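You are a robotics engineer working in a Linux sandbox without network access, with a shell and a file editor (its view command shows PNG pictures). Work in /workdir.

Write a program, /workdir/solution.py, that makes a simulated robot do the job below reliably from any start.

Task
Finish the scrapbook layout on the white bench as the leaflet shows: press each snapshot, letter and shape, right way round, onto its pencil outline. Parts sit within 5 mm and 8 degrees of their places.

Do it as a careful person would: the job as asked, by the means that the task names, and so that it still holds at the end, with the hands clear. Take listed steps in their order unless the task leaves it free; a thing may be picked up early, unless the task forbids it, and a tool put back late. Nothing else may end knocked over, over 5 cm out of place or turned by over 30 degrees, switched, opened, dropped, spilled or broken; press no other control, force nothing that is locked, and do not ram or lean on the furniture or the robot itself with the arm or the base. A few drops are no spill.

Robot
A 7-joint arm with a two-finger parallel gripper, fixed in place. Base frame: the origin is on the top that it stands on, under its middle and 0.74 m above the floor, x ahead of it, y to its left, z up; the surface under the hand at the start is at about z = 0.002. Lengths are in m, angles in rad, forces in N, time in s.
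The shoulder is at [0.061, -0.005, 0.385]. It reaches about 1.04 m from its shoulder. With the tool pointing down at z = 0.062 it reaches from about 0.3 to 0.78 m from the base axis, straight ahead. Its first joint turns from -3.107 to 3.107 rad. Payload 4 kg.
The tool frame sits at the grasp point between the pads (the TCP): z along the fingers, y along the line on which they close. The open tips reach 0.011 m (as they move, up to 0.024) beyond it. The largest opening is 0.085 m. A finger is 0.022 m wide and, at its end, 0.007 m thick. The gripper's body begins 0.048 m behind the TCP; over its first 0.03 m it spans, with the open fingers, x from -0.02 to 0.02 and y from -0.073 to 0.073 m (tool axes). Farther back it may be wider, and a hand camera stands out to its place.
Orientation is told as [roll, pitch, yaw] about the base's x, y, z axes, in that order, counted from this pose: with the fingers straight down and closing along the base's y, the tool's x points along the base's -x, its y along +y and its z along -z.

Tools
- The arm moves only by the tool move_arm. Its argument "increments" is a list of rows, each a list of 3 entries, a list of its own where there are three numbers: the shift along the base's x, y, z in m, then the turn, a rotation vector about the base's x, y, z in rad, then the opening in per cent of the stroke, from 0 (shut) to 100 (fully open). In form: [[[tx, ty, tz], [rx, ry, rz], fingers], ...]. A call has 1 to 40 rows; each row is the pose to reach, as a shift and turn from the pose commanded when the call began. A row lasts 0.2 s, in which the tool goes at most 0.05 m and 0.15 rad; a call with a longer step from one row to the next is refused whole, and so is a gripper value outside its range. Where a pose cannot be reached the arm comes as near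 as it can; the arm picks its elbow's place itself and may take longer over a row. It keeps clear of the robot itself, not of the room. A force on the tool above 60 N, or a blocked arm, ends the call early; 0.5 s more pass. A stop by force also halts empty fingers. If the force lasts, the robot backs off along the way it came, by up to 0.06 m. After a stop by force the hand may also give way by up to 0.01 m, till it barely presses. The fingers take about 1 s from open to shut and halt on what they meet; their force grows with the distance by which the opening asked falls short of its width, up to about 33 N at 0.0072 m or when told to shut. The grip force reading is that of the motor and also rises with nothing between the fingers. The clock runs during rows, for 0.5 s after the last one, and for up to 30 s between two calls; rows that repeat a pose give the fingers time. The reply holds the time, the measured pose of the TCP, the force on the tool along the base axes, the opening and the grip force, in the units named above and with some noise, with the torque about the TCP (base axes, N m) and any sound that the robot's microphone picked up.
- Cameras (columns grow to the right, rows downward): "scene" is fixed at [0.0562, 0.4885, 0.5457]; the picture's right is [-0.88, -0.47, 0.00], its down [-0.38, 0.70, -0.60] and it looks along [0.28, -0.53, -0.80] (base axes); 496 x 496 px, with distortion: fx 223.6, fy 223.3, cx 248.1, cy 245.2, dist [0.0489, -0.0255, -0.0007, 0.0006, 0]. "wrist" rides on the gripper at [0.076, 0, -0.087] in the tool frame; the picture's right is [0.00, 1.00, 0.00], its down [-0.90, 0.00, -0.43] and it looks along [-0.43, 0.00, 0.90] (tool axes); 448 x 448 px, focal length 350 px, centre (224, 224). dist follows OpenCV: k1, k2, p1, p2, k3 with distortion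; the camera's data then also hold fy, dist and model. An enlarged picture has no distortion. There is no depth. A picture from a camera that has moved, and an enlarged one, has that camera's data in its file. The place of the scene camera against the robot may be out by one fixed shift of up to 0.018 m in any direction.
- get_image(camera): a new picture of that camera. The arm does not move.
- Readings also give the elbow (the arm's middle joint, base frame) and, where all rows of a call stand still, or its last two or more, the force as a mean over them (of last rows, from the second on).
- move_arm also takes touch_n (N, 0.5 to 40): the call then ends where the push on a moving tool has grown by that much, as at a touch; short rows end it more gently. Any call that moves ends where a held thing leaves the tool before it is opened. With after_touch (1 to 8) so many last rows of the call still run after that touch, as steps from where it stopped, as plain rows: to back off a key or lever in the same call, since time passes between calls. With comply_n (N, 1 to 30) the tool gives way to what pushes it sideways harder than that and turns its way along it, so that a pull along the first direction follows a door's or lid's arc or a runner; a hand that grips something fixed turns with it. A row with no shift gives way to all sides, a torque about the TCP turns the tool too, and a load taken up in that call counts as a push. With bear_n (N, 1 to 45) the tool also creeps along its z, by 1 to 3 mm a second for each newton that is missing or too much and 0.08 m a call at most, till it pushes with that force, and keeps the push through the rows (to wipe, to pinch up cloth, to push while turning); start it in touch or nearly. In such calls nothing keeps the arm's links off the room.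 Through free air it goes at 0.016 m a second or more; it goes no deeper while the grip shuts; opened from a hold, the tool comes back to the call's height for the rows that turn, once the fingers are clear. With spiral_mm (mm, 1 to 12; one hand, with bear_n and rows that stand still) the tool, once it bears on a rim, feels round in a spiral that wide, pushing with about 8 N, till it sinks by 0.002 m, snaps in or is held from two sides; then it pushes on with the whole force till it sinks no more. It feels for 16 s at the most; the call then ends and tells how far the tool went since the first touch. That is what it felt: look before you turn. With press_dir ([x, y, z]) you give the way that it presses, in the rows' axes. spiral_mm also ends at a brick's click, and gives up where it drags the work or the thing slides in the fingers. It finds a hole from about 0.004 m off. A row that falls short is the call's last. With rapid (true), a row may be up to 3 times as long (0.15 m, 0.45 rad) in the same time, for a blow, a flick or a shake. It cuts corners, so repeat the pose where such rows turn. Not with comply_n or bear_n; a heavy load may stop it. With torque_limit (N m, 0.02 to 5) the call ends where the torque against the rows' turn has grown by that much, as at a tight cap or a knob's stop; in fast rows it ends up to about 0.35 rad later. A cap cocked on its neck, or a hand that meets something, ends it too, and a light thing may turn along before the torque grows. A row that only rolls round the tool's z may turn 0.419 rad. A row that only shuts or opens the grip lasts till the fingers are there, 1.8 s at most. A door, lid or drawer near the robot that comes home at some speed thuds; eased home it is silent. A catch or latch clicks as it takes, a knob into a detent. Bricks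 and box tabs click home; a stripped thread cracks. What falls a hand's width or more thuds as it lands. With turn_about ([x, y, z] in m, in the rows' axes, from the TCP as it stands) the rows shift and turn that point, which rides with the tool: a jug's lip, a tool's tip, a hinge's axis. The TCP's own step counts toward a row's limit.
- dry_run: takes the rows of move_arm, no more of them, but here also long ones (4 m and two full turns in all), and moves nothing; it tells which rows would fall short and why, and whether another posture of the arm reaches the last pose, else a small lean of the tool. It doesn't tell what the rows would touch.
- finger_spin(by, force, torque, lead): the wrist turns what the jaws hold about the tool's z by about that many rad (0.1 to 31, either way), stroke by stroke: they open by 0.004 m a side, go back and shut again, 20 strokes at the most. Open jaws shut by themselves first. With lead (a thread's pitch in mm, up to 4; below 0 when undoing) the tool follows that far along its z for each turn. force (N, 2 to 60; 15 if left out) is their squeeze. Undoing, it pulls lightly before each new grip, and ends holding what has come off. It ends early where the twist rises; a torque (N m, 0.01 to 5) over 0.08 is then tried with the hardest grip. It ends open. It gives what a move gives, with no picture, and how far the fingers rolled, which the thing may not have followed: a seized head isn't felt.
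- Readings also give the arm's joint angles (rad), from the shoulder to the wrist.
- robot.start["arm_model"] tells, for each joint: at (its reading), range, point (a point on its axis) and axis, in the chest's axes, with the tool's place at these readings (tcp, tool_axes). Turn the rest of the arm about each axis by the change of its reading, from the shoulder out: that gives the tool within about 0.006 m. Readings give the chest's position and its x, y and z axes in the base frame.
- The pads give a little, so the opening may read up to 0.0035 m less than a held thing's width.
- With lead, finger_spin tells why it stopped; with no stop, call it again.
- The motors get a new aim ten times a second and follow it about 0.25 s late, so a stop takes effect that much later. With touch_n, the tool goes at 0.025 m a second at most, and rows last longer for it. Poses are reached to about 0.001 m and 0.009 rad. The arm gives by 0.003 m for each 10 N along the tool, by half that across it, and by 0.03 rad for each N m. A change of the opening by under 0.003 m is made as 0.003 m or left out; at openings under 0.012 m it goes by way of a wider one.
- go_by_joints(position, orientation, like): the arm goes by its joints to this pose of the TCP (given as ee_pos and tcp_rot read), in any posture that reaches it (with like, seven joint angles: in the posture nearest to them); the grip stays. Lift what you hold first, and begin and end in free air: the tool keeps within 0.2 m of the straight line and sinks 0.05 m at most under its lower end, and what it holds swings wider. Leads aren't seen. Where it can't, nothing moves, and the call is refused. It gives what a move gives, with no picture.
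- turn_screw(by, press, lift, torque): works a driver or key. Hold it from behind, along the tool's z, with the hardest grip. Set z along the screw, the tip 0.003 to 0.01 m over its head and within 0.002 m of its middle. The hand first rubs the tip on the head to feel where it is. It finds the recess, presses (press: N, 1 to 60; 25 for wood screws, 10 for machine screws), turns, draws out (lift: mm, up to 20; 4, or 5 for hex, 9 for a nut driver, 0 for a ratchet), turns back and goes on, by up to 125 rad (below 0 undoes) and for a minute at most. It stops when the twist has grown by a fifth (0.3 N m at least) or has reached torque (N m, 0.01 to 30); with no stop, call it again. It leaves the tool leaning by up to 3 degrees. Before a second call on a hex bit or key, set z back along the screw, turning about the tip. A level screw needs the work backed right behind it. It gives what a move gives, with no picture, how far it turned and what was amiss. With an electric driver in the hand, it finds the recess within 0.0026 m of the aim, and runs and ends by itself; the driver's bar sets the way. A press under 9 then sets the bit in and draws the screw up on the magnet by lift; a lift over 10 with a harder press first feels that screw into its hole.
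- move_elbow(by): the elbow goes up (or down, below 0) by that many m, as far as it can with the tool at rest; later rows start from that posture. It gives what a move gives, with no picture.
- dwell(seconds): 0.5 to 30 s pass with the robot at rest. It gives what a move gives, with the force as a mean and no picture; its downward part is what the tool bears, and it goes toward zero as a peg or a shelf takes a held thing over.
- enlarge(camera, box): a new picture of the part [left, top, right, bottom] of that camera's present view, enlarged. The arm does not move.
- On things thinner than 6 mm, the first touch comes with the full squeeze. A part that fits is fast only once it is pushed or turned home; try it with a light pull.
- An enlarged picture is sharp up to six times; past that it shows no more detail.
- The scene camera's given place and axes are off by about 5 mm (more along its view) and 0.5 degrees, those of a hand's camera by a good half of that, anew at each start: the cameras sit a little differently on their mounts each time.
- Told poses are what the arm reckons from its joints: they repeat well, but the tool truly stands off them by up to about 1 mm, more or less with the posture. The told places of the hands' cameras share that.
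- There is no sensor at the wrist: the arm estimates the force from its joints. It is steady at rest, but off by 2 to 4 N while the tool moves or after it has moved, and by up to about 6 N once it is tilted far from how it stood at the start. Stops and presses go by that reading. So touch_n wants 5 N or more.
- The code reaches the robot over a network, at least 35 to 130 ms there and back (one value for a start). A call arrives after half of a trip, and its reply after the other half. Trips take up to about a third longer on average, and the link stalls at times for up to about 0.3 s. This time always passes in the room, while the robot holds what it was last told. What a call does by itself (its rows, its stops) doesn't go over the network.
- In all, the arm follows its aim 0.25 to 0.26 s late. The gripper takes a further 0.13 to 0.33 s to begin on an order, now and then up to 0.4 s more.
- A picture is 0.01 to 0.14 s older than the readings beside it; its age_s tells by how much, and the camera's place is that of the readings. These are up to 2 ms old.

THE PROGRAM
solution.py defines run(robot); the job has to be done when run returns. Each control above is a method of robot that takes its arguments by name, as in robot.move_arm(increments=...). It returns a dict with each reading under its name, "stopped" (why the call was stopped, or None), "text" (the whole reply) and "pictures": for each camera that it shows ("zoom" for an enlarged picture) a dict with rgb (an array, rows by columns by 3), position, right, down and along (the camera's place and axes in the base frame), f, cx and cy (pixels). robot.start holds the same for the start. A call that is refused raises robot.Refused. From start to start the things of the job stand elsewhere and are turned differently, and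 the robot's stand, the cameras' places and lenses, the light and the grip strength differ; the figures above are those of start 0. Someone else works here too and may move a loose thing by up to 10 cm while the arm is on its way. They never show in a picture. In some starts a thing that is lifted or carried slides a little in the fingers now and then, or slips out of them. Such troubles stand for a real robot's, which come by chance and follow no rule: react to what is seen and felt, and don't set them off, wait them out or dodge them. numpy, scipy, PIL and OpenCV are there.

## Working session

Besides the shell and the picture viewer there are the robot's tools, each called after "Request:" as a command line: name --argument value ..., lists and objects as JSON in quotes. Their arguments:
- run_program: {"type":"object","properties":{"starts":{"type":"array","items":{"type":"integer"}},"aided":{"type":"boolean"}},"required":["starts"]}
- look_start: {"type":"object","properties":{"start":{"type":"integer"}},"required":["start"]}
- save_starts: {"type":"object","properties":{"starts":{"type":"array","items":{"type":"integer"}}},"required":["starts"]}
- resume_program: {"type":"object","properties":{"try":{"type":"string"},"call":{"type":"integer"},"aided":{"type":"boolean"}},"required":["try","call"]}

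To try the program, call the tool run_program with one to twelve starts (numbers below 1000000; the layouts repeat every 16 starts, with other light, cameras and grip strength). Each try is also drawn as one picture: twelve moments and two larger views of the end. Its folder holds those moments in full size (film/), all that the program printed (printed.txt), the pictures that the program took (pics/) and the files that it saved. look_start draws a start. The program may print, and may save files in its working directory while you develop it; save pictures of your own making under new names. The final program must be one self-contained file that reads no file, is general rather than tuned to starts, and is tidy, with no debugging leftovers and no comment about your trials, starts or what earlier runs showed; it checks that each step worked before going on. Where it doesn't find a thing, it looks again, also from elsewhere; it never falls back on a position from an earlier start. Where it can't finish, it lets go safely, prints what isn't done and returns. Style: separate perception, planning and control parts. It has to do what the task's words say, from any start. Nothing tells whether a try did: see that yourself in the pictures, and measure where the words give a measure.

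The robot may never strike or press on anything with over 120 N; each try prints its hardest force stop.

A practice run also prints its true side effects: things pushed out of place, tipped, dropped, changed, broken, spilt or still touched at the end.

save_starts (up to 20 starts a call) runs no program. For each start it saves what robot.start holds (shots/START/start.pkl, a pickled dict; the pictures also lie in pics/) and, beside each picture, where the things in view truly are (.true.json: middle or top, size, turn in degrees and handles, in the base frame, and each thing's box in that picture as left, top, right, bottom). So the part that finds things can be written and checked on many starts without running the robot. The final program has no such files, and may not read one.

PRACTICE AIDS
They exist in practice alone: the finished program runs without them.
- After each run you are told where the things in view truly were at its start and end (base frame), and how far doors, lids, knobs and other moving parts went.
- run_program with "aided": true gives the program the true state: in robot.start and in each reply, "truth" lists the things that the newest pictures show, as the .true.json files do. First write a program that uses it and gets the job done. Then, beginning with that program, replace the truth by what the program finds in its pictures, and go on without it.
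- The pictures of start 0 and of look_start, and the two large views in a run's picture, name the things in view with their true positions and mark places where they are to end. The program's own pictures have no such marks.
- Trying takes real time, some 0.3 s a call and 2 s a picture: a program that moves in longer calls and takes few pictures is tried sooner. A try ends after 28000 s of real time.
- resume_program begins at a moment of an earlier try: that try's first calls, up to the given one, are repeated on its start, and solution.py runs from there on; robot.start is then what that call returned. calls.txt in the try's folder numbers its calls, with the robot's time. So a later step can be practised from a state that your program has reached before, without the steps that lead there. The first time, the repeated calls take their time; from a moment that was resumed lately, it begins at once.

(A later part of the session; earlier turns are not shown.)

```bash
cd /workdir && cat src/c_planning.py
```

```text
# ======================================================================================
# Planning
# ======================================================================================

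STROKE = 0.085                                  # the gripper's largest opening
FINGER_WIDTH, FINGER_THICKNESS = 22 * MM, 8 * MM
FINGER_GAP = 6 * MM                             # between an open finger and the part
TIP_DEPTH = 2 * MM                              # of the fingertips under the foot of a part that lies high
CARRY_HEIGHT = 26 * MM                          # of a carried part's foot, and of the fingertips, over the sheet
SWING_HEIGHT = 40 * MM                          # of the fingertips over the sheet, where the arm goes by its joints
ELBOW_ROOM = 0.095                              # between the elbow's centre and a wall, with its swivel
CLOSE_LOOK = 0.055                              # how far the hand backs off from a part to see it
ASTRAY = (8 * MM, 3 * MM, np.radians(15))       # a part that is further off its outline is in the way of others
PUSH_LENGTHS = (0.015, 0.025, 0.04, 0.055, 0.07, 0.09)
LEANS = (0.0, 0.1, 0.2, 0.3, 0.4, 0.5, 0.6, 0.7, 0.8, -0.1, -0.2, -0.3)

# In the tool frame: the camera, a line of sight clear of the fingers, the wrist's centre, and balls round the hand.
CAMERA, SIGHT, WRIST = np.array([0.076, 0, -0.087]), np.array([-0.32, 0, 0.947]), np.array([0, 0, -0.31])
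HAND_BALLS = np.array([[0, side * 0.03, 0.01, 0.016] for side in (-1, 1)]
                      + [[0, side * 0.048, depth, 0.02] for side in (-1, 1) for depth in (-0.045, -0.075)]
                      + [[0.082, side * 0.033, -0.098, 0.022] for side in (-1, 0, 1)]
                      + [[0, 0, depth, 0.048] for depth in (-0.11, -0.17, -0.24, -0.31)])

# A way to hold a part: the hand's yaw is the part's plus `twist`, and the fingertips are `tip` over its foot.
Hold = namedtuple("Hold", "grip twist lean tip")
# A way to move a part: the hold, and the whole turns that the hand adds on the way.
Plan = namedtuple("Plan", "hold extra_turn")


def lifted(hand, height):
    return hand + np.array([0, 0, height, 0, 0])


def on_hand(hands, points):
    """Points of the tool frame in the base frame; an array (hands..., points, 3)."""
    x, y, z, yaw, lean = np.moveaxis(np.asarray(hands)[..., None], -2, 0)
    a, b, c = (np.atleast_2d(points) * [-1, 1, -1]).T
    ahead, up = a * np.cos(lean) + c * np.sin(lean), c * np.cos(lean) - a * np.sin(lean)
    return np.stack([x + ahead * np.cos(yaw) - b * np.sin(yaw), y + ahead * np.sin(yaw) + b * np.cos(yaw), z + up], -1)


def hand_with(tool_point, point, yaw, lean):
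    """The hand's pose that puts a point of the tool frame on a point of the base frame."""
    return np.append(point[:3] - on_hand(np.array([0, 0, 0, yaw, lean]), tool_point)[0], [yaw, lean])


def backed_off(hand, distance):
    return np.append(on_hand(hand, [0, 0, -distance])[0], hand[3:])


def lowest_corner(opening, lean):
    """The fingertips' lowest point in the tool frame.  They swing forward on their links as they shut."""
    link, hinge = 0.0572, 0.006
    swing = np.sqrt(link ** 2 - (opening / 2 - hinge) ** 2) - np.sqrt(link ** 2 - (STROKE / 2 - hinge) ** 2)
    return np.array([-np.sign(lean) * FINGER_WIDTH / 2, 0, 0.0113 + swing])


def reaching(point, yaw, lean, opening, height):
    """The hand's pose whose fingertips reach down to a point, with their pads centred on it a little higher up."""
    slant = max(abs(lean), 0.01)
    behind = height * np.tan(slant)             # how far a pad reaches from its lowest corner, at that height
    ahead = min(height / np.tan(slant), FINGER_WIDTH / np.cos(slant) - behind)
    corner = point + np.append(turned([np.sign(lean) * (ahead - behind) / 2, 0], yaw), 0)
    return hand_with(lowest_corner(opening, lean), corner, yaw, lean)


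def gripping(part, pose, hold):
    """The hand's pose that holds a part at a pose."""
    tips = to_base(raised(pose, hold.tip - part.thickness), hold.grip.centre)
    return reaching(tips, pose[3] + hold.twist, hold.lean, hold.grip.width, 3 * MM - hold.tip)


def poking(point, yaw, lean):
    """The hand's pose whose shut fingertips just touch a point."""
    return hand_with(lowest_corner(0, lean), point, yaw, lean)


def aligned(hand, held, goal):
    """The hand's pose that brings a held part over its goal, at the same height."""
    turn = wrapped(goal[3] - held[3])
    return np.concatenate([goal[:2] + turned(hand[:2] - held[:2], turn), hand[2:] + [0, turn, 0]])


def is_near(pose, goal, limits):
    """Whether a flat thing is within limits of a goal: sideways, in height (0.02 m from its middle), and in turn."""
    error = pose - goal
    height = abs(error[2]) + 0.02 * np.linalg.norm(error[4:])
    return np.less([np.linalg.norm(error[:2]), height, abs(wrapped(error[3]))], limits).all()


def outline_pose(sheet, part):
    """The pose of a part that lies on its outline."""
    return level_pose(to_base(raised(sheet, part.thickness), part.place), sheet[3])


def ending(pose, goal, plan):
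    """The goal, with its yaw counted on from the part's present one as the plan turns it."""
    return level_pose(goal, pose[3] + wrapped(goal[3] - pose[3]) + plan.extra_turn)


def wrist_roll(hands, shoulder):
    """Roughly the angle of the arm's last joint."""
    x, y, _ = np.moveaxis(on_hand(hands, WRIST)[..., 0, :] - shoulder, -1, 0)
    return hands[..., 3] + np.pi - np.arctan2(y, x)


def lean_cost(lean):
    """Upright fingers work best, and those that lean toward the camera hide what they hold."""
    return np.maximum(lean, -3 * lean)


def slope_under(pose, grip):
    """The difference in height between the two places where the fingers meet a part."""
    return grip.width * abs(axes_of(pose)[2, :2] @ turned([1, 0], grip.angle))


def finger_room(pose, grip, level, obstacles):
    """How far the open fingers stay from the obstacles (points x, y, top) that rise above a level."""
    along, across = abs(turned(to_local(pose, obstacles[obstacles[:, 2] > level]) - grip.centre, -grip.angle)).T
    half = (FINGER_GAP + FINGER_THICKNESS) / 2
    return np.maximum(abs(along - grip.width / 2 - half) - half, across - FINGER_WIDTH / 2).min(initial=1.0)


class Linkage:
    """The arm's joints, from the model that the robot gives of itself."""

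    def __init__(self, start):
        model, chest = start["arm_model"], np.array(start["chest position"])
        self.at, self.limits = np.array(model["at"]), np.array(model["range"]).T
        self.points, self.axes = chest + model["point"], np.array(model["axis"])
        self.tcp, self.tool_axes = chest + model["tcp"], np.transpose(model["tool_axes"])
        self.shoulder = self.points[1]
        self.upper_arm, self.forearm = np.linalg.norm(np.diff(self.points[[1, 3, 5]], axis=0), axis=1)

    def elbow(self, wrists):
        """Where the elbow stands, high over the line from the shoulder to the wrist's centre."""
        span = np.linalg.norm(wrists - self.shoulder, axis=-1, keepdims=True)
        ahead = (wrists - self.shoulder) / span
        up = ([0, 0, 1] - ahead * ahead[..., 2:]) / np.sqrt(1.000001 - ahead[..., 2:] ** 2)
        along = np.clip((self.upper_arm ** 2 - self.forearm ** 2 + span ** 2) / (2 * span), 0, self.upper_arm)
        return self.shoulder + along * ahead + np.sqrt(self.upper_arm ** 2 - along ** 2) * up

    def tool(self, postures):
        """The TCP's places and the tool's rotations for rows of joint angles."""
        place, rotation = self.tcp, Rotation.from_matrix(self.tool_axes)
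        for joint in reversed(range(len(self.at))):
            turn = Rotation.from_rotvec((postures[:, joint, None] - self.at[joint]) * self.axes[joint])
            place, rotation = turn.apply(place - self.points[joint]) + self.points[joint], turn * rotation
        return place, rotation

    def posture(self, hand):
        """Joint angles for a hand pose, with the elbow high and the forearm little twisted."""
        wanted = Rotation.from_euler("ZY", [hand[3], hand[4] + np.pi])

        def residuals(angles):
            place, rotation = self.tool(angles[None])
            return np.concatenate([5 * (place[0] - hand[:3]), (rotation * wanted.inv()).as_rotvec()[0],
                                   [0.06 * angles[2], 0.015 * angles[4]]])

        roll = wrist_roll(hand, self.shoulder)
        lower, upper = self.limits[0] + 0.02, self.limits[1] - 0.02
        guess = np.clip([hand[3] + np.pi - roll, 0.7, 0, 2.0, 0, 0.45, roll], lower + 0.01, upper - 0.01)
        return least_squares(residuals, guess, bounds=(lower, upper), ftol=1e-4).x


class Bench:
    """What is known of the bench: the sheet, where each part was last seen, and the room for the hand."""

    def __init__(self, linkage, scene_camera):
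        self.linkage, self.shoulder = linkage, linkage.shoulder
        self.scene_camera = np.array(scene_camera)
        self.sheet = None
        self.poses = {}
        self.risers = []

    def goal(self, part):
        return outline_pose(self.sheet, part)

    def in_front_of_leaflet(self, point):
        u, v = to_local(self.sheet, point)
        return v < 0.215 or abs(u) > 0.4

    def floor(self, point):
        """The height of the bare sheet, mat or bench top at a point."""
        if self.sheet is None:
            return 0.0
        u, v = abs(to_local(self.sheet, point))
        return self.sheet[2] - (0 if max(u, v) < 0.1524 else MM if u < 0.41 and v < 0.165 else 4 * MM)

    def on_floor(self, part, pose):
        """The pose that a part would have here if it lay flat on the sheet, the mat or the bench."""
        return level_pose([*pose[:2], self.floor(pose) + part.thickness], pose[3])

    def lies_flat(self, part, pose):
        return is_near(pose, self.on_floor(part, pose), (MM, 3 * MM, 0.01))

    def note(self, part, pose):
        """Record a part's pose, unless no part can lie like that; whether it was recorded."""
        flat = self.on_floor(part, pose)
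        if not -4 * MM < pose[2] - flat[2] < 25 * MM:
            return False
        self.poses[part] = flat if self.lies_flat(part, pose) else pose
        return True

    def note_risers(self):
        """Parts that lie high at first rest on small blocks, which stay behind."""
        for part, pose in self.poses.items():
            if not self.lies_flat(part, pose):
                right, top = 0.55 * part.rim.max(axis=0) / MM
                block = border_points([box(-right, -top, right, top)], 3 * MM)[0]
                self.risers.append(to_base(raised(pose, -part.thickness), block))

    def obstacles(self, but):
        """Points (x, y, top) on everything on the bench but one part."""
        bracket = border_points([box(153, 125, 159, 159)], 3 * MM)[0]
        brackets = np.vstack([leg * [u, v] for leg in (bracket, bracket[:, ::-1]) for u in (-1, 1) for v in (-1, 1)])
        parts = [to_base(pose, border_points([part.rim, 0.6 * part.rim, 0.2 * part.rim], 3 * MM)[0])
                 for part, pose in self.poses.items() if part is not but]
        return np.vstack([to_base(raised(self.sheet, 5 * MM), brackets), *self.risers, *parts])

    def strays_at_outline(self, part):
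        """The parts that are off their own outlines and lie on this part's, or too near it for the fingers."""
        zone = (hull(part.rim, 15) / MM).astype(np.float32)

        def is_in_zone(other):
            rim = to_local(self.goal(part), to_base(self.poses[other], hull(other.rim, 0.5))) / MM
            return cv2.intersectConvexConvex(zone, rim.astype(np.float32))[0] > 0
        return [other for other, pose in self.poses.items()
                if other is not part and not is_near(pose, self.goal(other), ASTRAY) and is_in_zone(other)]

    def intrusion(self, centres):
        """By how much (m) the arm enters the things around the bench, with the hand's balls at these centres."""
        x, y, z = np.moveaxis(centres, -1, 0)
        depths = [np.minimum.reduce([0.13 - x, y + 0.12, 0.24 - y, 0.10 - z]),          # the robot's stand
                  0.06 - np.hypot(x + 0.07, y - 0.18),                                  # and its mast
                  0.05 - np.linalg.norm(centres - self.scene_camera, axis=-1)]
        elbow_depth = 0.0
        if self.sheet is not None:
            (u, v), height = np.moveaxis(to_local(self.sheet, centres), -1, 0), z - self.sheet[2]
            leaflet = np.minimum.reduce([0.89 * (v - 0.16) - 0.45 * height, 0.28 - height, 0.32 - abs(u)])
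            depths += [leaflet, self.depth_in_walls(centres)]
            elbow_depth = self.depth_in_walls(self.linkage.elbow(centres[..., -1, :])) + ELBOW_ROOM
        return np.maximum((depths + HAND_BALLS[:, 3]).max(axis=-1), 0).sum(axis=0) + np.maximum(elbow_depth, 0)

    def depth_in_walls(self, points):
        """The bench stands in a corner, with one wall to the right of the sheet and one behind the leaflet."""
        return (to_local(self.sheet, points) - [0.53, 0.37]).max(axis=-1)

    def strain(self, hands):
        """By how much (m) hand poses break the arm's limits or enter the things around; 0 if they are fine."""
        span = np.linalg.norm(on_hand(hands, WRIST)[..., 0, :] - self.shoulder, axis=-1)
        breaches = [0.252 - span, span - 0.70, 0.1 * (abs(wrist_roll(hands, self.shoulder)) - 3.0)]
        return np.maximum(breaches, 0).sum(axis=0) + self.intrusion(on_hand(hands, HAND_BALLS[:, :3]))

    def effort(self, hands, now):
        """A cost for hand poses: breaches, a wound-up wrist, and the turn from the present pose."""
        wound = np.maximum(abs(wrist_roll(hands, self.shoulder)) - 1.8, 0)
        return 1000 * self.strain(hands) + 0.6 * wound ** 2 + 0.06 * abs(hands[..., 3] - now[3])

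    def route(self, start, end):
        """Hand poses from one to another: a straight line, bowed outward or upward where it has to be."""
        share = np.linspace(0, 1, 31)[:, None]
        line = start + share * (end - start)
        outward = on_hand(line[len(line) // 2], WRIST)[0, :2] - self.shoulder[:2]
        bows = np.array([[*(out * outward / np.linalg.norm(outward)), up, 0, 0]
                         for out in 0.02 * np.arange(-6, 13) for up in (0, 0.02, 0.04, 0.08, 0.12, 0.2)])
        paths = line + np.sin(np.pi * share) * bows[:, None]
        costs = 1000 * self.strain(paths).mean(axis=1) + np.linalg.norm(bows * [1, 1, 3, 0, 0], axis=1)
        return paths[costs.argmin()]

    def swing_strain(self, first, last):
        """The strain on a straight way in joint space: it is to keep clear, high, and near the straight line."""
        places, rotations = self.linkage.tool(np.linspace(first, last, 40))
        centres = places[:, None] + HAND_BALLS[:, :3] @ rotations.as_matrix().transpose(0, 2, 1)
        breaches = [self.floor(places[0]) + 0.8 * SWING_HEIGHT - (centres[..., 2] - HAND_BALLS[:, 3]).min(axis=1),
                    min(places[0, 2], places[-1, 2]) - 0.04 - places[:, 2],
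                    np.linalg.norm(places - np.linspace(places[0], places[-1], 40), axis=1) - 0.17]
        return (np.maximum(breaches, 0).sum(axis=0) + self.intrusion(centres)).max()

    def swings(self, posture, start, end):
        """Postures that take the empty hand from one pose to another, by way of high places where need be."""
        last = self.linkage.posture(end)
        if self.swing_strain(posture, last) == 0:
            return [last]
        hub = np.array([0.4, 0.1, 0.3]) if self.sheet is None else raised(self.sheet, 0.2)[:3]
        stops = [self.linkage.posture(hand) for hand in (lifted(start, 0.07), np.append(hub, [start[3], 0]),
                                                         np.append(hub, [end[3], 0]), lifted(end, 0.07))]

        def cost(way):
            legs = list(zip([posture] + way, way))
            return sum(1000 * self.swing_strain(*leg) + abs(leg[1] - leg[0]).max() + 0.3 for leg in legs)
        return min((list(by) + [last] for count in range(5) for by in itertools.combinations(stops, count)), key=cost)

    def viewpoint(self, point, distance, now, other_yaw=None, other_camera=None):
        """A hand pose that sees a point steeply from a distance; if asked, unlike in its yaw or its camera's place."""
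        hands = np.array([hand_with(CAMERA + distance * SIGHT, point, yaw, lean)
                          for yaw in np.arange(-9, 3, 0.2) for lean in LEANS])
        costs = self.effort(hands, now) + 2 * (hands[:, 4] - 0.3) ** 2
        if other_yaw is not None:
            costs += 5 * np.maximum(2.2 - abs(wrapped(hands[:, 3] - other_yaw)), 0)
        if other_camera is not None:
            baselines = np.linalg.norm((on_hand(hands, CAMERA)[:, 0] - other_camera)[:, :2], axis=1)
            costs += 50 * np.maximum(0.17 - baselines, 0)
        return hands[costs.argmin()]

    def touch_pose(self, point, now):
        """A hand pose that touches a point with the shut fingertips, leaning as little as may be."""
        hands = np.array([poking(point, yaw, lean) for yaw in now[3] + np.arange(-30, 31) / 5 for lean in LEANS])
        costs = self.effort(hands, now) + 1000 * self.strain(lifted(hands, 0.025))
        return hands[np.argmin(costs + lean_cost(hands[:, 4]) + 0.5 * abs(hands[:, 3] - now[3]))]

    def carrying(self, part, pose, hold):
        """The hand's pose that holds a part over a pose, at the height for carrying."""
        level = max(self.sheet[2] + CARRY_HEIGHT + part.thickness - min(hold.tip, 0), pose[2] + 0.012)
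        return gripping(part, raised(pose, level - pose[2]), hold)

    def tip_and_room(self, part, pose, grip, obstacles):
        """How low the fingertips can take a part at a pose, and the room that they then have (3 mm is ample)."""
        foot = to_base(pose, grip.centre)[2] - part.thickness
        tips = np.linspace(-TIP_DEPTH - slope_under(pose, grip) / 2, MM, 5)
        tips = np.maximum(tips, self.floor(pose) + 0.4 * MM - foot)
        rooms = [min(finger_room(pose, grip, foot + tip - 0.3 * MM, obstacles), 3 * MM) for tip in tips]
        return tips[np.argmax(rooms)], max(rooms)

    def room(self, part, pose, obstacles):
        return max(self.tip_and_room(part, pose, grip, obstacles)[1] for grip in part.grips)

    def is_hemmed_in(self, part):
        return self.room(part, self.poses[part], self.obstacles(but=part)) < 0

    def cost_of_sliding(self, part, shift, obstacles):
        """A slide is to be short, to run into nothing, and to end on the mat with room for the fingers."""
        pose = self.poses[part]
        covered = np.array([(abs(to_local(pose, obstacles - share * shift)) < part.rim.max(axis=0)).all(axis=1)
                            for share in np.linspace(0, 1, 12)])
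        end = pose + np.append(shift, np.zeros(3))
        end = end if covered[-1].any() else self.on_floor(part, end)
        front = part.radius * shift / np.linalg.norm(shift)
        climb = max(0.0, self.floor(end[:3] + front) - self.floor(pose[:3] + front))
        off_mat = np.maximum(abs(to_local(self.sheet, end)) - [0.37, 0.125], 0).sum()
        run_over = (covered.any(axis=0) & ~covered[0]).sum()
        return (30 * np.linalg.norm(shift) + 0.2 * run_over
                + (climb + 0.2 * off_mat - self.room(part, end, obstacles)) / MM)

    def push_lanes(self, part):
        """The ways in which the shut fingertips can push a part from a side: a cost, their first and last place."""
        pose, obstacles, run_up = self.poses[part], self.obstacles(but=part), FINGER_THICKNESS + 4 * MM
        for angle, aside, length in itertools.product(TURN / 4 * np.arange(4), (0, -0.01, 0.01), PUSH_LENGTHS):
            edge = to_base(pose, turned([turned(part.rim, -angle)[:, 0].min(), aside], angle))
            ahead = np.append(turned([1, 0], pose[3] + angle), 0)
            ends = edge + np.outer([-run_up, length - FINGER_THICKNESS], ahead)
            along, across = turned((obstacles - edge)[:, :2], -pose[3] - angle).T
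            in_lane = (abs(across) < FINGER_WIDTH / 2 + MM) & (along > -run_up - FINGER_THICKNESS) & (along < length)
            floor = max(self.floor(end) for end in ends)
            ends[:, 2] = level = obstacles[in_lane, 2].max(initial=floor) + MM
            if level < edge[2] - 2 * MM:
                cost = self.cost_of_sliding(part, length * ahead, obstacles)
                yield cost + 50 * abs(aside) + 300 * (level - floor), ends

    def push(self, part, now):
        """The hand's first and last pose for the push that best brings a part into the open, or None."""
        options = []
        for cost, ends in sorted(self.push_lanes(part), key=lambda lane: lane[0])[:12]:
            bearing = np.arctan2(*(ends[1] - ends[0])[1::-1])
            for yaw, lean in itertools.product(bearing + np.pi * np.arange(-3.5, 2), LEANS):
                hands = np.array([reaching(end, yaw, lean, 0, 3 * MM) for end in ends])
                if self.strain(np.vstack([hands, lifted(hands, 0.025)])).max() < 2 * MM:
                    options.append((cost + lean_cost(lean) + self.effort(hands, now).max(), hands))
        return min(options, key=lambda option: option[0], default=(0, None))[1]

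    def plans(self, part, goal, now, failed=()):
        """The ways to move a part to a goal that the arm can reach and the fingers have room for, best first."""
        pose, obstacles, ranked = self.poses[part], self.obstacles(but=part), []
        for grip in part.grips:
            tip, room = self.tip_and_room(part, pose, grip, obstacles)
            room = min(room, self.tip_and_room(part, goal, grip, obstacles)[1])
            if room < -MM:
                continue
            drawback = grip.penalty + 1.5 - room / (2 * MM) + slope_under(pose, grip) / (8 * MM)
            twists = wrapped(pose[3] + grip.angle - np.pi / 2) - pose[3] + np.pi * np.arange(-3, 2)
            for twist, lean, extra_turn in itertools.product(twists, LEANS, (0, -TURN, TURN)):
                plan = Plan(Hold(grip, twist, lean, tip), extra_turn)
                hands = [hand for end in (pose, ending(pose, goal, plan))
                         for hand in (gripping(part, end, plan.hold), self.carrying(part, end, plan.hold))]
                hands = np.array(hands + [backed_off(hands[0], CLOSE_LOOK)])
                if self.strain(hands).max() < 2 * MM:
                    cost = drawback + lean_cost(lean) + self.effort(hands, now).max()
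                    cost += sum(0.2 + 0.5 * (hold.lean == lean) for hold in failed
                                if hold.grip is grip and abs(hold.twist - twist) < 0.1)
                    ranked.append((cost + 0.2 * abs(extra_turn), plan))
        return [plan for _, plan in sorted(ranked, key=lambda entry: entry[0])]

    def whole_path(self, part, goal, plan):
        """The hand's way from taking a part to setting it down."""
        ends = self.poses[part], ending(self.poses[part], goal, plan)
        low = [gripping(part, end, plan.hold) for end in ends]
        return np.vstack([low[0], self.route(*[self.carrying(part, end, plan.hold) for end in ends]), low[1]])

    def free_spots(self, part):
        """Upright poses for a part on the mat beside the sheet, clear of everything, the nearest first."""
        obstacles = self.obstacles(but=part)
        spots = [level_pose(to_base(raised(self.sheet, part.thickness - MM), [side * u, v]), self.sheet[3])
                 for side in (-1, 1) for u in np.arange(0.20, 0.37, 0.02) for v in np.arange(-0.12, 0.11, 0.02)]
        room = [np.linalg.norm(obstacles[:, :2] - spot[:2], axis=1).min() - part.radius for spot in spots]
        ranked = sorted(zip(room, spots), key=lambda entry: np.linalg.norm((entry[1] - self.poses[part])[:2])
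                        - 30 * min(entry[0], 12 * MM))
        return [spot for space, spot in ranked if space > 0]
```

```bash
cd /workdir && cat src/d_control.py
```

```text
# ======================================================================================
# Control
# ======================================================================================

class Arm:
    """Moves the hand along paths and works the fingers.  `hand` is the pose that was last commanded."""

    ROW_TURN = 0.11
    ROWS_PER_CALL = 24          # so that no call turns by half a turn

    def __init__(self, robot):
        self.robot = robot
        self.reading = robot.start
        self.linkage = Linkage(robot.start)
        self.opening = STROKE
        self.hand, self.roll = self.measured()

    def measured(self):
        """The hand's pose, its yaw counted as the last joint is wound, and its stray roll."""
        roll, lean, yaw = self.reading["tcp_rot"]
        hand = np.array([*self.reading["ee_pos"], yaw, lean])
        hand[3] += TURN * np.round((self.posture[6] - wrist_roll(hand, self.linkage.shoulder)) / TURN)
        return hand, roll

    @property
    def posture(self):
        return np.array(self.reading["joint angles"])

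    @property
    def upward_force(self):
        return self.reading["ft_force"][2]

    @property
    def width(self):
        return self.reading["gripper_width"]

    @property
    def grip_force(self):
        return self.reading["grasp_force"]

    @property
    def is_gripping(self):
        return self.grip_force > 0.7 and self.width > 0.015

    def _rows(self, hands):
        now = Rotation.from_euler("ZYX", [*self.hand[3:], self.roll])
        return [[(hand[:3] - self.hand[:3]).tolist(),
                 (Rotation.from_euler("ZY", hand[3:]) * now.inv()).as_rotvec().tolist(),
                 100 * self.opening / STROKE] for hand in hands]

    def _spaced(self, path, step):
        """Poses along a path from the present one, a row apart."""
        path = np.vstack([self.hand, path])
        legs = np.diff(path, axis=0)
        lengths = np.maximum(np.linalg.norm(legs[:, :3], axis=1) / step,
                             np.linalg.norm(legs[:, 3:], axis=1) / self.ROW_TURN)
        marks = np.append(0, np.cumsum(lengths + 1e-9))
        stops = np.linspace(0, marks[-1], int(np.ceil(marks[-1])) + 1)[1:]
        return np.column_stack([np.interp(stops, marks, column) for column in path.T])

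    def _send(self, hands, **options):
        """Run one call; the setback that ended it early, if any."""
        try:
            self.reading = self.robot.move_arm(increments=self._rows(hands), **options)
        except self.robot.Refused as refusal:
            raise Setback(f"a move was refused: {refusal}") from refusal
        measured, roll = self.measured()
        error = measured - hands[-1]
        error[3] = wrapped(error[3])
        trouble = None
        if self.reading["stopped"]:
            trouble = Setback(self.reading["stopped"])
        elif np.linalg.norm(error[:3]) > 6 * MM or abs(error[3:]).max() > 0.05:
            trouble = OutOfReach("the arm fell short of its pose")
        trust = 1.0 if trouble else 0.3
        self.hand, self.roll = hands[-1] + trust * error, trust * roll
        return trouble

    def follow(self, path, step=0.035, opening=None):
        """Move along a path of hand poses, and settle at its end."""
        self.opening = self.opening if opening is None else min(opening, STROKE)
        hands = self._spaced(path, step)
        hands = np.vstack([hands, hands[-1]])
        for chunk in np.array_split(hands, np.ceil(len(hands) / self.ROWS_PER_CALL)):
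            trouble = self._send(chunk)
            if trouble:
                raise trouble

    def swing(self, postures):
        """Go by the joints through postures, as far as the robot takes them."""
        places, rotations = self.linkage.tool(np.array(postures))
        turns = (rotations * Rotation.from_euler("Y", np.pi)).as_euler("xyz")
        for posture, place, turn in zip(postures, places, turns):
            try:
                self.reading = self.robot.go_by_joints(position=place.tolist(), orientation=turn.tolist(),
                                                       like=posture.tolist())
            except self.robot.Refused:
                return
            self.hand, self.roll = self.measured()
            if self.reading["stopped"]:
                raise Setback(self.reading["stopped"])

    def feel_towards(self, hand, force):
        """Move slowly toward a pose; True if a touch of this force ended the move."""
        return bool(self._send(self._spaced([hand], 3 * MM), touch_n=force))

    def stay(self, rows=3):
        self._send(np.tile(self.hand, (rows, 1)))

    def set_fingers(self, opening):
        """Open or close the fingers, and wait until they stand still."""
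        self.opening = float(np.clip(opening, 0, STROKE))
        for _ in range(3):
            self.stay()
            if abs(self.width - self.opening) < 2.5 * MM or (self.is_gripping and self.width > self.opening):
                return

    def holds_firmly(self):
        """Wait until the force of the grip is steady; whether the fingers then hold something."""
        for _ in range(4):
            before = self.grip_force
            self.stay()
            if abs(self.grip_force - before) < 0.6 + 0.3 * before:
                break
        return self.is_gripping

    def can_follow(self, path):
        """Whether the arm reaches every pose of a path; nothing moves."""
        hands = self._spaced(path, 0.04)
        hands = hands[np.unique(np.linspace(0, len(hands) - 1, 40).round().astype(int))]
        try:
            return "every row is in reach" in self.robot.dry_run(increments=self._rows(hands))["text"]
        except self.robot.Refused:
            return False


class Cameras:
    """Takes pictures.  The hand camera's place is reckoned from the TCP, so that it agrees with the fingers."""

    def __init__(self, robot, arm):
        self.robot, self.arm = robot, arm
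        picture = robot.start["pictures"]["wrist"]
        lever = camera_axes(picture).T @ (picture["position"] - np.array(robot.start["ee_pos"]))
        self.mount = np.append(lever, np.zeros(3))

    def scene(self):
        picture = self.robot.get_image(camera="scene")["pictures"]["scene"]
        return View(picture, picture["position"])

    def hand(self):
        picture = self.robot.get_image(camera="wrist")["pictures"]["wrist"]
        return View(picture, self.arm.reading["ee_pos"], self.mount)

    def enlarged(self, view, point, radius):
        """A new, enlarged picture of a point in the hand camera's present view."""
        size = min(view.rgb.shape[:2])
        half = int(np.clip(radius / view.pixel_size(point), size / 12, size / 2))
        column, row = np.clip(view.project(point[:3]), half, size - half).astype(int).tolist()
        reply = self.robot.enlarge(camera="wrist", box=[column - half, row - half, column + half, row + half])
        return View(reply["pictures"]["zoom"], view.anchor, self.mount)
```

```bash
cd /workdir && cat src/e_job.py
```

```text
# ======================================================================================
# The job
# ======================================================================================

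GOOD = (2.5 * MM, 3 * MM, np.radians(4))        # a part that is off by more than this is laid again
ALLOWED = (4 * MM, 3 * MM, np.radians(6.5))     # the task's limits, less the doubt of the measurement
UNMOVED = (6 * MM, 3 * MM, np.radians(9))       # a part that is further than this from its last pose is looked for
ATTEMPTS = 8                                    # for each part
TOUCH_FORCE, PRESS_FORCE = 5.0, 8.0             # N
OVERVIEW = 0.38                                 # the camera's distance when it looks for things

# Points of the sheet's plane to look at: the mat on either side and the sheet, then all round.
STATIONS = [(-0.28, 0), (0.28, 0), (0, 0)] + list(itertools.product((-0.4, -0.2, 0, 0.2, 0.36), (-0.1, 0.1)))


class Job:
    def __init__(self, robot):
        self.arm = Arm(robot)
        self.cameras = Cameras(robot, self.arm)
        self.bench = Bench(self.arm.linkage, robot.start["pictures"]["scene"]["position"])
        self.sheet_height = None
        self.pressed = set()
        self.failed_holds = []

    def run(self):
        """Work through the leaflet's steps, checking all that is laid after each."""
        self.retry("finding the sheet", self.find_sheet)
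        self.retry("finding the parts", lambda: self.survey(PARTS))
        self.bench.note_risers()
        due = []
        for step in STEPS:
            due += step
            for _ in range(3):
                for part in self.unfinished(due):
                    self.retry(f"laying the {part.name}", lambda: self.lay(part))
                self.retry("checking the sheet", lambda: self.review(due))
                if not self.unfinished(due):
                    break
            else:
                raise Setback("parts keep leaving their outlines")

    def retry(self, what, action):
        for _ in range(ATTEMPTS):
            try:
                return action()
            except Setback as setback:
                print(f"While {what}: {setback}")
                self.let_go()
        raise Setback(f"{what} failed")

    def is_on_outline(self, part, limits):
        pose = self.bench.poses.get(part)
        return pose is not None and is_near(pose, self.bench.goal(part), limits)

    def unfinished(self, parts):
        return [part for part in parts if part not in self.pressed or not self.is_on_outline(part, ALLOWED)]

    # ---------------------------------------------------------------- moving about

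    def travel(self, hand, opening=None):
        """Take the empty hand to a pose.  Long ways go by the joints, which keeps the arm's posture sound."""
        arm = self.arm
        if (abs(hand - arm.hand) > [0.08, 0.08, 0.3, 0.3, 0.25]).any():
            self.rise(SWING_HEIGHT)
            high = lifted(hand, self.shortfall(hand, SWING_HEIGHT))
            arm.swing(self.bench.swings(arm.posture, arm.hand, high))
        arm.follow(self.bench.route(arm.hand, hand), opening=opening)

    def look_at(self, point, distance, **unlike):
        """A picture of a point, from as near to the best place for it as the arm gets."""
        with contextlib.suppress(OutOfReach):
            self.travel(self.bench.viewpoint(point, distance, self.arm.hand, **unlike), STROKE)
        return self.cameras.hand()

    def shortfall(self, hand, height):
        """How far a hand has to rise for its fingertips to be at a height over the bench."""
        return max(0.0, self.bench.floor(hand) + height - on_hand(hand, lowest_corner(0, hand[4]))[0, 2])

    def rise(self, height=CARRY_HEIGHT):
        """Bring the fingertips straight up, to pass over everything on the bench."""
        shortfall = self.shortfall(self.arm.hand, height)
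        if shortfall > MM:
            self.arm.follow([lifted(self.arm.hand, shortfall)], step=0.012)

    def lower_until_touch(self, depth, force=TOUCH_FORCE):
        """Feel the way straight down by at most `depth`; how far the hand went, or None without a touch."""
        start = self.arm.hand
        return start[2] - self.arm.hand[2] if self.arm.feel_towards(lifted(start, -depth), force) else None

    def let_go(self):
        """Set down what the fingers still hold, and free the hand."""
        try:
            if self.arm.holds_firmly():
                tips = on_hand(self.arm.hand, lowest_corner(self.arm.width, self.arm.hand[4]))[0]
                self.lower_until_touch(tips[2] - self.bench.sheet[2] + 3 * MM)
                self.arm.set_fingers(self.arm.width + 2 * FINGER_GAP)
            self.rise()
        except Setback as setback:
            print(f"While freeing the hand: {setback}")

    def shed(self):
        """Pinch once, low over the bench: a part that clings to a finger by its edge then falls off."""
        self.rise()
        self.arm.set_fingers(0)
        self.arm.set_fingers(STROKE / 2)

    def withdraw(self):
        """End with the empty hand high over the sheet."""
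        self.let_go()
        if self.bench.sheet is not None:
            try:
                self.travel(self.bench.viewpoint(self.bench.sheet, OVERVIEW, self.arm.hand), STROKE)
            except Setback as setback:
                print(f"While withdrawing: {setback}")

    # ---------------------------------------------------------------- looking

    def find_sheet(self):
        """Find the sheet, feel its height, and calibrate the hand camera on it: from afar, then from close by."""
        bench, cameras = self.bench, self.cameras
        bench.sheet = self.glimpse_sheet()
        overviews = [self.view_sheet()]
        overviews.append(self.view_sheet(other_yaw=self.arm.hand[3]))
        if self.sheet_height is None:
            self.sheet_height = self.feel_sheet()
        views, poses = map(list, zip(*overviews))
        bench.sheet, cameras.mount, _ = calibrate(views, poses, self.sheet_height, cameras.mount)
        views.append(self.look_at(bench.sheet, 0.21))
        yaw = self.arm.hand[3]
        views += [self.look_at(to_base(bench.sheet, [u, 0]), 0.23, other_yaw=yaw) for u in (-0.09, 0.09)]
        sheet, mount, discord = calibrate(views, [bench.sheet] * len(views), self.sheet_height, cameras.mount)
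        if discord > 0.55:
            raise Setback("the pictures of the sheet disagree")
        bench.sheet, cameras.mount = sheet, mount

    def view_sheet(self, **unlike):
        """An overview of the sheet, and its pose there."""
        view = self.look_at(self.bench.sheet, OVERVIEW, **unlike)
        pose = measure_sheet(view, self.bench.sheet, 0.08)
        if pose is None:
            raise Setback("the hand camera does not see the sheet")
        self.bench.sheet = pose
        return view, pose

    def glimpse_sheet(self):
        """The sheet's rough pose, from the scene camera or else from the hand camera high over the bench."""
        if self.bench.sheet is None:
            score, pose = search(self.cameras.scene(), SHEET, np.array([0.3, 0, 0]), 0.55, 8 * MM, count=1)[0]
            if score > 0.6:
                return pose
        self.travel(lifted(self.arm.hand, max(0.0, 0.4 - self.arm.hand[2])))
        for bearing in (0.3, -0.2, 0.8):
            point = np.append(turned([0.34, 0], bearing), 0.0)
            pose = measure_sheet(self.look_at(point, 0.56), point, 0.25)
            if pose is not None:
                return pose
        raise Setback("the sheet is not to be seen")

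    def feel_sheet(self):
        """The sheet's height: that at which the fingertips meet it in two places."""
        heights = []
        for place in itertools.product((0.044, -0.044), (0.05, 0.02)):
            point = to_base(self.bench.sheet, place)
            touch = self.bench.touch_pose(point, self.arm.hand)
            self.travel(lifted(touch, 0.035), opening=0)
            self.arm.set_fingers(0)
            if self.lower_until_touch(0.06) is not None:
                heights.append(point[2] + self.arm.hand[2] - touch[2])
            self.arm.follow([lifted(touch, 0.035)], step=0.012)
            for pair in itertools.combinations(heights, 2):
                if np.ptp(pair) < 1.5 * MM:
                    return np.mean(pair)
        raise Setback("the fingertips do not meet the sheet")

    def survey(self, parts, hints=()):
        """Look for parts all over the bench, first at the points `hints`; those that were not found."""
        missing = list(parts)
        stations = [to_base(self.bench.sheet, station) for station in STATIONS]
        if hints:
            stations.sort(key=lambda station: np.linalg.norm(station[:2] - hints[0][:2]))
        for point in [*hints, *stations]:
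            if missing:
                found = self.find_near(missing, np.append(point[:2], self.bench.sheet[2] + 0.01))
                missing = [part for part in missing if part not in found]
        return missing

    def find_near(self, parts, point):
        """Measure those of the parts that lie round a point, from two sides; the ones that were found."""
        first = self.look_at(point, OVERVIEW)
        rough = {part: self.pick_out(first, part, point) for part in parts}
        rough = {part: glimpse for part, glimpse in rough.items() if glimpse is not None}
        if not rough:
            return []
        middle = np.mean([pose[:3] for _, pose in rough.values()], axis=0)
        second = self.look_at(middle, OVERVIEW, other_camera=first.position)
        found = []
        for part, (close, pose) in rough.items():
            again = self.magnify(second, part, level_pose(pose, pose[3]), 0.015, LOOSE)
            if again is not None and self.bench.note(part, triangulate(part, [(close, pose), again])):
                found.append(part)
        return found

    def pick_out(self, view, part, point):
        """Search an overview for a part, and confirm it in an enlarged picture."""
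        yaw = self.bench.poses.get(part, self.bench.sheet)[3]
        for score, rough in search(view, part, point, 0.19, min(part.radius / 15, 2.5 * MM)):
            if score > 0.5 and self.bench.in_front_of_leaflet(rough):
                glimpse = self.magnify(view, part, level_pose(rough, yaw), 8 * MM, LOOSE)
                if glimpse is not None:
                    return glimpse
        return None

    def magnify(self, view, part, guess, span, free):
        """An enlarged view of a part and its pose there, or None if it is not near the guess."""
        close = self.cameras.enlarged(view, guess, 1.4 * part.radius + span)
        pose = measure_part(close, part, guess, span, free)
        return None if pose is None else (close, pose)

    def locate(self, part, *hints):
        if self.survey([part], hints):
            self.bench.poses.pop(part, None)
            raise Setback(f"the {part.name} is not to be seen")

    def look_round(self, part, *hints):
        """Find a part again after a mishap, and measure the parts round it, which it may have shifted."""
        self.locate(part, *hints)
        pose = self.bench.poses[part]
        near = [other for other, place in self.bench.poses.items()
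                if other is not part and np.linalg.norm((place - pose)[:2]) < part.radius + other.radius + 0.01]
        if near:
            self.find_near(near, pose[:3])

    def is_unmoved(self, part):
        """Measure a part again from where the hand is; False if it is not about where it was."""
        last = self.bench.poses[part]
        pose = measure_part(self.cameras.hand(), part, last, 0.012, SLIDING)
        if pose is None or not is_near(pose, last, UNMOVED):
            return False
        self.bench.poses[part] = pose
        return True

    def review(self, parts):
        """Look at the whole sheet from above, and again from two sides at any part that does not seem right."""
        bench, doubtful = self.bench, list(parts)
        view = self.look_at(bench.sheet, OVERVIEW)
        sheet = measure_sheet(view, bench.sheet, 0.02)
        if sheet is not None and is_near(sheet, bench.sheet, (3 * MM, 8 * MM, 0.015)):
            doubtful = [part for part in parts if not self.seems_to_lie_at(view, part, outline_pose(sheet, part))]
        else:
            self.find_sheet()
        for part in self.survey(doubtful, [bench.sheet]):
            bench.poses.pop(part, None)

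    def seems_to_lie_at(self, view, part, goal):
        glimpse = self.magnify(view, part, goal, 8 * MM, SLIDING)
        return glimpse is not None and is_near(glimpse[1], goal, ALLOWED)

    # ---------------------------------------------------------------- handling

    def lay(self, part):
        """Bring a part onto its outline and press it there."""
        self.pressed.discard(part)
        if part not in self.bench.poses:
            self.locate(part)
        self.make_way(part)
        for limits in (GOOD, GOOD, ALLOWED):
            if not self.is_on_outline(part, limits):
                self.move(part, self.bench.goal(part))
            if self.is_on_outline(part, limits):
                self.press(part)
            if self.is_on_outline(part, limits):
                self.pressed.add(part)
                return
        raise Setback("it does not stay on its outline")

    def make_way(self, part):
        """Clear a part's outline, and bring the part where one hold reaches both it and the outline."""
        bench = self.bench
        if self.is_on_outline(part, (0.015, 1.0, TURN)) and not bench.lies_flat(part, bench.poses[part]):
            self.put_aside(part)
            self.survey(PARTS, [bench.goal(part)])
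        for other in bench.strays_at_outline(part):
            self.put_aside(other)
        if not self.is_on_outline(part, GOOD):
            self.free(part)
            if not bench.plans(part, bench.goal(part), self.arm.hand):
                self.put_aside(part)

    def put_aside(self, part):
        """Set a part down upright on a free spot of the mat."""
        self.pressed.discard(part)
        self.free(part)
        for spot in self.bench.free_spots(part)[:20]:
            if self.bench.plans(part, spot, self.arm.hand):
                return self.move(part, spot)
        raise Setback(f"there is no way to put the {part.name} aside")

    def free(self, part):
        """If the fingers have no room beside a part, push it into the open."""
        for _ in range(4):
            if not self.bench.is_hemmed_in(part):
                return
            self.push(part)
        raise Setback(f"the {part.name} stays hemmed in")

    def push(self, part):
        """Push a part from its side with the shut fingertips, and look where it and its neighbours lie."""
        arm, pose = self.arm, self.bench.poses[part]
        ends = self.bench.push(part, arm.hand)
        if ends is None:
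            raise Setback(f"the fingers get at the {part.name} from no side")
        self.travel(lifted(ends[0], 0.03), opening=0)
        arm.set_fingers(0)
        self.lower_until_touch(0.03)
        shift = ends[1] - ends[0]
        if arm.hand[2] < ends[0][2] + 2 * MM:
            arm.feel_towards(arm.hand + shift, TOUCH_FORCE + 3)
            arm.follow([arm.hand - 2 * MM * shift / np.linalg.norm(shift)])
        self.rise()
        self.look_round(part, pose[:2] + shift[:2] / 2)

    def move(self, part, goal):
        """Take a part, set it down at a goal, and look where it lies."""
        plan = self.approach(part, goal)
        source = self.bench.poses[part]
        try:
            self.grasp(part, plan.hold)
            self.carry(part, plan.hold, ending(source, goal, plan))
        except Setback as setback:
            self.failed_holds.append(plan.hold)
            hints = [self.arm.hand, source]
            if self.arm.holds_firmly():
                self.carry(part, plan.hold, source)
                hints.reverse()
            self.shed()
            if isinstance(setback, Obstacle):
                self.survey(PARTS, hints)
            else:
                self.look_round(part, *hints)
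            raise
        self.step_back(part)

    def approach(self, part, goal):
        """Bring the open hand close over a part, in a hold that can be kept up to the goal; that plan."""
        bench = self.bench
        for _ in range(ATTEMPTS):
            expected = bench.poses[part]
            plans = bench.plans(part, goal, self.arm.hand, self.failed_holds)
            if not plans:
                raise Setback(f"the {part.name} lies where no hold reaches both it and its place")
            plan = plans[0]
            look = backed_off(gripping(part, expected, plan.hold), CLOSE_LOOK)
            opening = plan.hold.grip.width + 2 * FINGER_GAP
            self.failed_holds.append(plan.hold)
            self.travel(look, opening)
            if not self.is_unmoved(part):
                self.locate(part, expected)
                if not is_near(bench.poses[part], expected, UNMOVED):
                    self.failed_holds.pop()
                    continue
                self.travel(look, opening)
            path = bench.whole_path(part, goal, plan)
            if bench.strain(path).max() < 4 * MM and self.arm.can_follow(path):
                self.failed_holds.pop()
                return plan
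        raise Setback(f"no hold on the {part.name} can be reached")

    def grasp(self, part, hold):
        hand = gripping(part, self.bench.poses[part], hold)
        self.arm.follow([lifted(hand, 0.015 - min(hold.tip, 0))], step=0.02)
        if self.arm.feel_towards(hand, TOUCH_FORCE + 2) and self.arm.hand[2] > hand[2] + 2 * MM:
            raise Obstacle("the fingers met something beside it")
        self.close_on(part, hold.grip)

    def close_on(self, part, grip):
        """Close the fingers on a part: anew if they jam on it, and further if they do not hold it."""
        squeeze = part.squeeze
        for limit in (part.hardest_grip, part.hardest_grip, np.inf):
            self.arm.set_fingers(grip.width - squeeze)
            if not self.arm.holds_firmly():
                squeeze = part.squeeze + 3.5 * MM
            elif self.arm.grip_force < limit * squeeze / part.squeeze:
                return
            self.arm.set_fingers(grip.width + 2 * FINGER_GAP)
        raise Setback("the fingers closed on nothing")

    def carry(self, part, hold, goal):
        """Carry the held part low over to a goal, line it up by sight, and set it down by touch."""
        arm, bench = self.arm, self.bench
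        source = bench.poses[part]
        up, over = (bench.carrying(part, end, hold) for end in (source, goal))
        self.move_holding([lifted(arm.hand, max(0.0, up[2] - arm.hand[2]))], 0.01)
        self.move_holding(bench.route(arm.hand, over), 0.025)
        drop = over[2] - gripping(part, goal, hold)[2]
        held = measure_part(self.cameras.hand(), squashed(part, hold.grip, arm.width), raised(goal, drop), 0.015, SLIDING)
        if held is not None:
            over = aligned(arm.hand, held, goal)
        tips_under_foot = max(0.0, bench.floor(goal) - (goal[2] - part.thickness + hold.tip))
        self.set_down(lifted(over, tips_under_foot - drop), 3 * MM + part.radius * np.linalg.norm(source[4:]))
        arm.set_fingers(hold.grip.width + 2 * FINGER_GAP)
        bench.poses[part] = goal

    def move_holding(self, path, step):
        self.arm.follow(path, step)
        if not (self.arm.is_gripping or self.arm.holds_firmly()):
            raise Setback("it slipped out of the fingers")

    def set_down(self, down, leeway):
        """Lower the hand until the part or the fingertips touch, which is to be at most `leeway` over a pose."""
        arm = self.arm
        arm.follow([lifted(down, max(0.018, arm.hand[2] - down[2] - 0.008)), lifted(down, leeway + 6 * MM)], step=0.01)
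        for force in (TOUCH_FORCE, TOUCH_FORCE + 3):
            self.lower_until_touch(arm.hand[2] - down[2] + 3 * MM, force)
            if arm.hand[2] < down[2] + leeway:
                return
        raise Obstacle("something lies under it")

    def step_back(self, part):
        """Lift the hand off a part and look at it."""
        look = backed_off(self.arm.hand, CLOSE_LOOK)
        self.arm.follow([lifted(self.arm.hand, 0.015)], step=0.01)
        self.arm.follow([look], step=0.02, opening=part.grips[0].width + 2 * FINGER_GAP)
        if not self.is_unmoved(part):
            self.shed()
            self.look_round(part, self.bench.poses[part])

    def press(self, part):
        """Press the middle of a part down with the shut fingertips."""
        arm = self.arm
        touch = self.bench.touch_pose(self.bench.poses[part], arm.hand)
        self.travel(lifted(touch, 0.025), opening=0)
        arm.follow([lifted(touch, 0.008)], step=0.01)
        arm.set_fingers(0)
        idle = arm.upward_force
        self.lower_until_touch(0.012)
        for _ in range(5):
            arm.follow([lifted(arm.hand, -1.5 * MM)])
            if arm.upward_force - idle > PRESS_FORCE:
                arm.stay()
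                if arm.hand[2] > touch[2] + 3 * MM:
                    self.locate(part, touch)
                else:
                    self.step_back(part)
                return
        raise Setback("the fingertips do not bear on it")


def run(robot):
    job = Job(robot)
    try:
        job.run()
    except Setback as setback:
        print(f"Giving up: {setback}")
    job.withdraw()
    left = job.unfinished(PARTS)
    print("Not done: " + ", ".join(part.name for part in left) if left else "All parts are pressed onto their outlines.")
```

```bash
cd /workdir && cat dev/log.py dev/drop.py dev/lg.sh dev/show.py; ls runs | tail -30
```

```text
# ---- development logging ----
import pickle, time, traceback
np.set_printoptions(precision=4, suppress=True, linewidth=220)
_TRUTH = {}
import builtins
_LOG = open('log.txt', 'w')
_CUR = [None]
def print(*a):
    builtins.print(*a, file=_LOG, flush=True)
    if not str(a[0]).startswith(('  ', '>')): builtins.print(*a)
class _Spy:
    def __init__(s, robot):
        s._r = robot; s.start = robot.start; s.Refused = robot.Refused; s.n = 0; s.last = None; s.store = []
    def __getattr__(s, name):
        f = getattr(s._r, name)
        def call(**kw):
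            s.n += 1
            try: r = f(**kw)
            except s.Refused as e:
                print(f'  REFUSED #{s.n} {name} {kw if name == "go_by_joints" else ""} {e}'); raise
            t = r.get('truth'); tr = ''
            if t:
                for x in (t if isinstance(t, list) else t['things']):
                    o = _TRUTH.get(x['name'])
                    if o and np.linalg.norm(np.subtract(o['centre'], x['centre'])) > 0.0025 and (_CUR[0] is None or _true(_CUR[0]) is not o):
                        print('  TRUTH moved', x['name'], o['centre'], o['yaw'], '->', x['centre'], x['yaw'], x['tilt'])
                    _TRUTH[x['name']] = x
            if name in ('move_arm', 'go_by_joints'):
                s.last = {k: r[k] for k in ('ee_pos', 'tcp_rot', 'gripper_width')}
                extra = [x for x in r['text'].split('\n') if not x.startswith(('t:','ee_pos','tcp_rot','ft_force','torque','gripper_w','grasp_f','joint','elbow','chest','stopped in row','mean force'))]
                print(f"  #{s.n} t{r['t']} " + (f"n{len(kw['increments'])}{'T' if 'touch_n' in kw else ''}" if name == 'move_arm' else 'J%.2f' % abs(np.subtract(kw['like'], r['joint angles'])).max()), r['ee_pos'], r['tcp_rot'], 'F', r['ft_force'], 'w', r['gripper_width'], r['grasp_force'], 'q', np.round(r['joint angles'], 2).tolist(), 'el', round(r['elbow'][2], 2), (r['stopped'] or '')[:70], extra or '', 'T' if t else '')
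            elif name == 'dry_run':
                if 'every row is in reach' not in r['text']: print(f'  #{s.n} dry', len(kw['increments']), r['text'][:400])
            else:
                s.store.append((s.n, name, {c: {k: v for k, v in p.items() if k != 'rgb'} for c, p in r['pictures'].items()}, s.last)); print(f'  #{s.n} pic {name}'); cv2.imwrite(f'p{s.n:04d}.png', list(r['pictures'].values())[0]['rgb'][..., ::-1])
            return r
        return call
def _true(part):
    n = part.name.lower()
    key = 'foam sticker ' + n[-1] if n.startswith('letter') else n.split()[0] + ' framed' if 'snapshot' in n else 'foam ' + n
    for k, t in _TRUTH.items():
        if k.endswith(key) or k.startswith(key): return t
_bs = best_sighting
def _err(part, pose):
    t = _true(part)
    if not t: return ''
    return 'err ' + str(np.round([1e3*(pose[0]-t['centre'][0]), 1e3*(pose[1]-t['centre'][1]), 1e3*(pose[2]-t['foot_top_z'][1]), np.degrees(wrapped(pose[3]-np.radians(t['yaw'])))], 1)) + f" tilt {t['tilt']}"
def best_sighting(view, part, guess, span, free):
    s = _bs(view, part, guess, span, free)
    print(f'    sight{len(free)} {part.name} {s.pose} like {s.likeness:.2f} share {s.edge_share:.2f} dguess', np.round((s.pose-guess)[:4]*[1e3,1e3,1e3,57.3],1), _err(part, s.pose))
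    return s
_tri = triangulate
def triangulate(part, glimpses):
    p = _tri(part, glimpses); print(f'    triang {part.name} {p} tiltdeg {np.degrees(np.linalg.norm(p[4:])):.1f}', _err(part, p)); return p
_cal = calibrate
def calibrate(*a):
    r = _cal(*a); print('    calibrate', a[1][0][:4], a[1][1][:4], '->', r[0], 'mount', np.round(r[1], 6).tolist(), r[2]); return r
def _wrap(name):
    f = getattr(Job, name)
    def g(self, *a, **k):
        if name in ('approach',): _CUR[0] = None
        if name in ('grasp',): _CUR[0] = a[0]
        print('>', name, *[getattr(x, 'name', None) or (f'grip {np.degrees(x.grip.angle):.0f} twist {x.twist:.2f} lean {x.lean} tip {x.tip*1e3:.1f}' if isinstance(x, Hold) else '') for x in a])
        return f(self, *a, **k)
    setattr(Job, name, g)
for _n in ('find_sheet', 'survey', 'review', 'lay', 'put_aside', 'push', 'approach', 'grasp', 'carry', 'press', 'let_go', 'withdraw'): _wrap(_n)
_run = run
def run(robot):
    spy = _Spy(robot); t = time.time()
    try: _run(spy)
    except Exception: print(traceback.format_exc())
    print('real', round(time.time() - t), 'cpu', round(time.process_time()), 'calls', spy.n)
    pickle.dump(spy.store, open('store.pkl', 'wb'))


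# ---- development: let each part fall once on its way, to exercise the recovery ----
_mh, _dropped, _rng = Job.move_holding, set(), [None]
def _dropping(self, path, step):
    if _rng[0] is None: _rng[0] = np.random.default_rng(int(self.cameras.robot.start['pictures']['wrist']['rgb'].sum()) + SEED)
    part = _CUR[0]
    if len(path) > 5 and part not in _dropped and np.linalg.norm(path[-1][:2] - path[0][:2]) > 0.05:
        _dropped.add(part)
        k = int(_rng[0].integers(2, len(path) - 1))
        self.arm.follow(path[:k], step)
        self.arm.set_fingers(self.arm.width + 0.008)
        print('DROP', part.name, k, np.round(1e3 * to_local(self.bench.sheet, self.arm.hand)))
        raise Setback('dropped for the test')
    return _mh(self, path, step)
Job.move_holding = _dropping
SEED = 0
#!/bin/sh
# lg.sh run from to : compact log lines
sed -n "$2,$3p" runs/$1/log.txt | sed -E 's/ +T$//; s/the commanded pose is.*//; s/, /,/g; s/ +/ /g' | cut -c1-${4:-190}
import sys,numpy as np
from PIL import Image
ims=[np.array(Image.open(f'{sys.argv[1]}/p{int(n):04d}.png').convert('RGB').resize((448,448))) for n in sys.argv[2:]]
while len(ims)%3 and len(ims)>3: ims.append(np.zeros_like(ims[0]))
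Image.fromarray(np.vstack([np.hstack(ims[i:i+3]) for i in range(0,len(ims),3)])).save('v/a.png')
010_start1
010_start3
010_start9
011_start1
011_start2
011_start3
011_start4
011_start5
011_start6
012_start1
013_start1
014_start1
015_start4
016_start1
016_start2
016_start4
016_start5
016_start7
016_start9
017_start5
018_start5
019_start0
019_start10
019_start3
019_start6
020_start10
020_start11
020_start13
020_start14
020_start6
```

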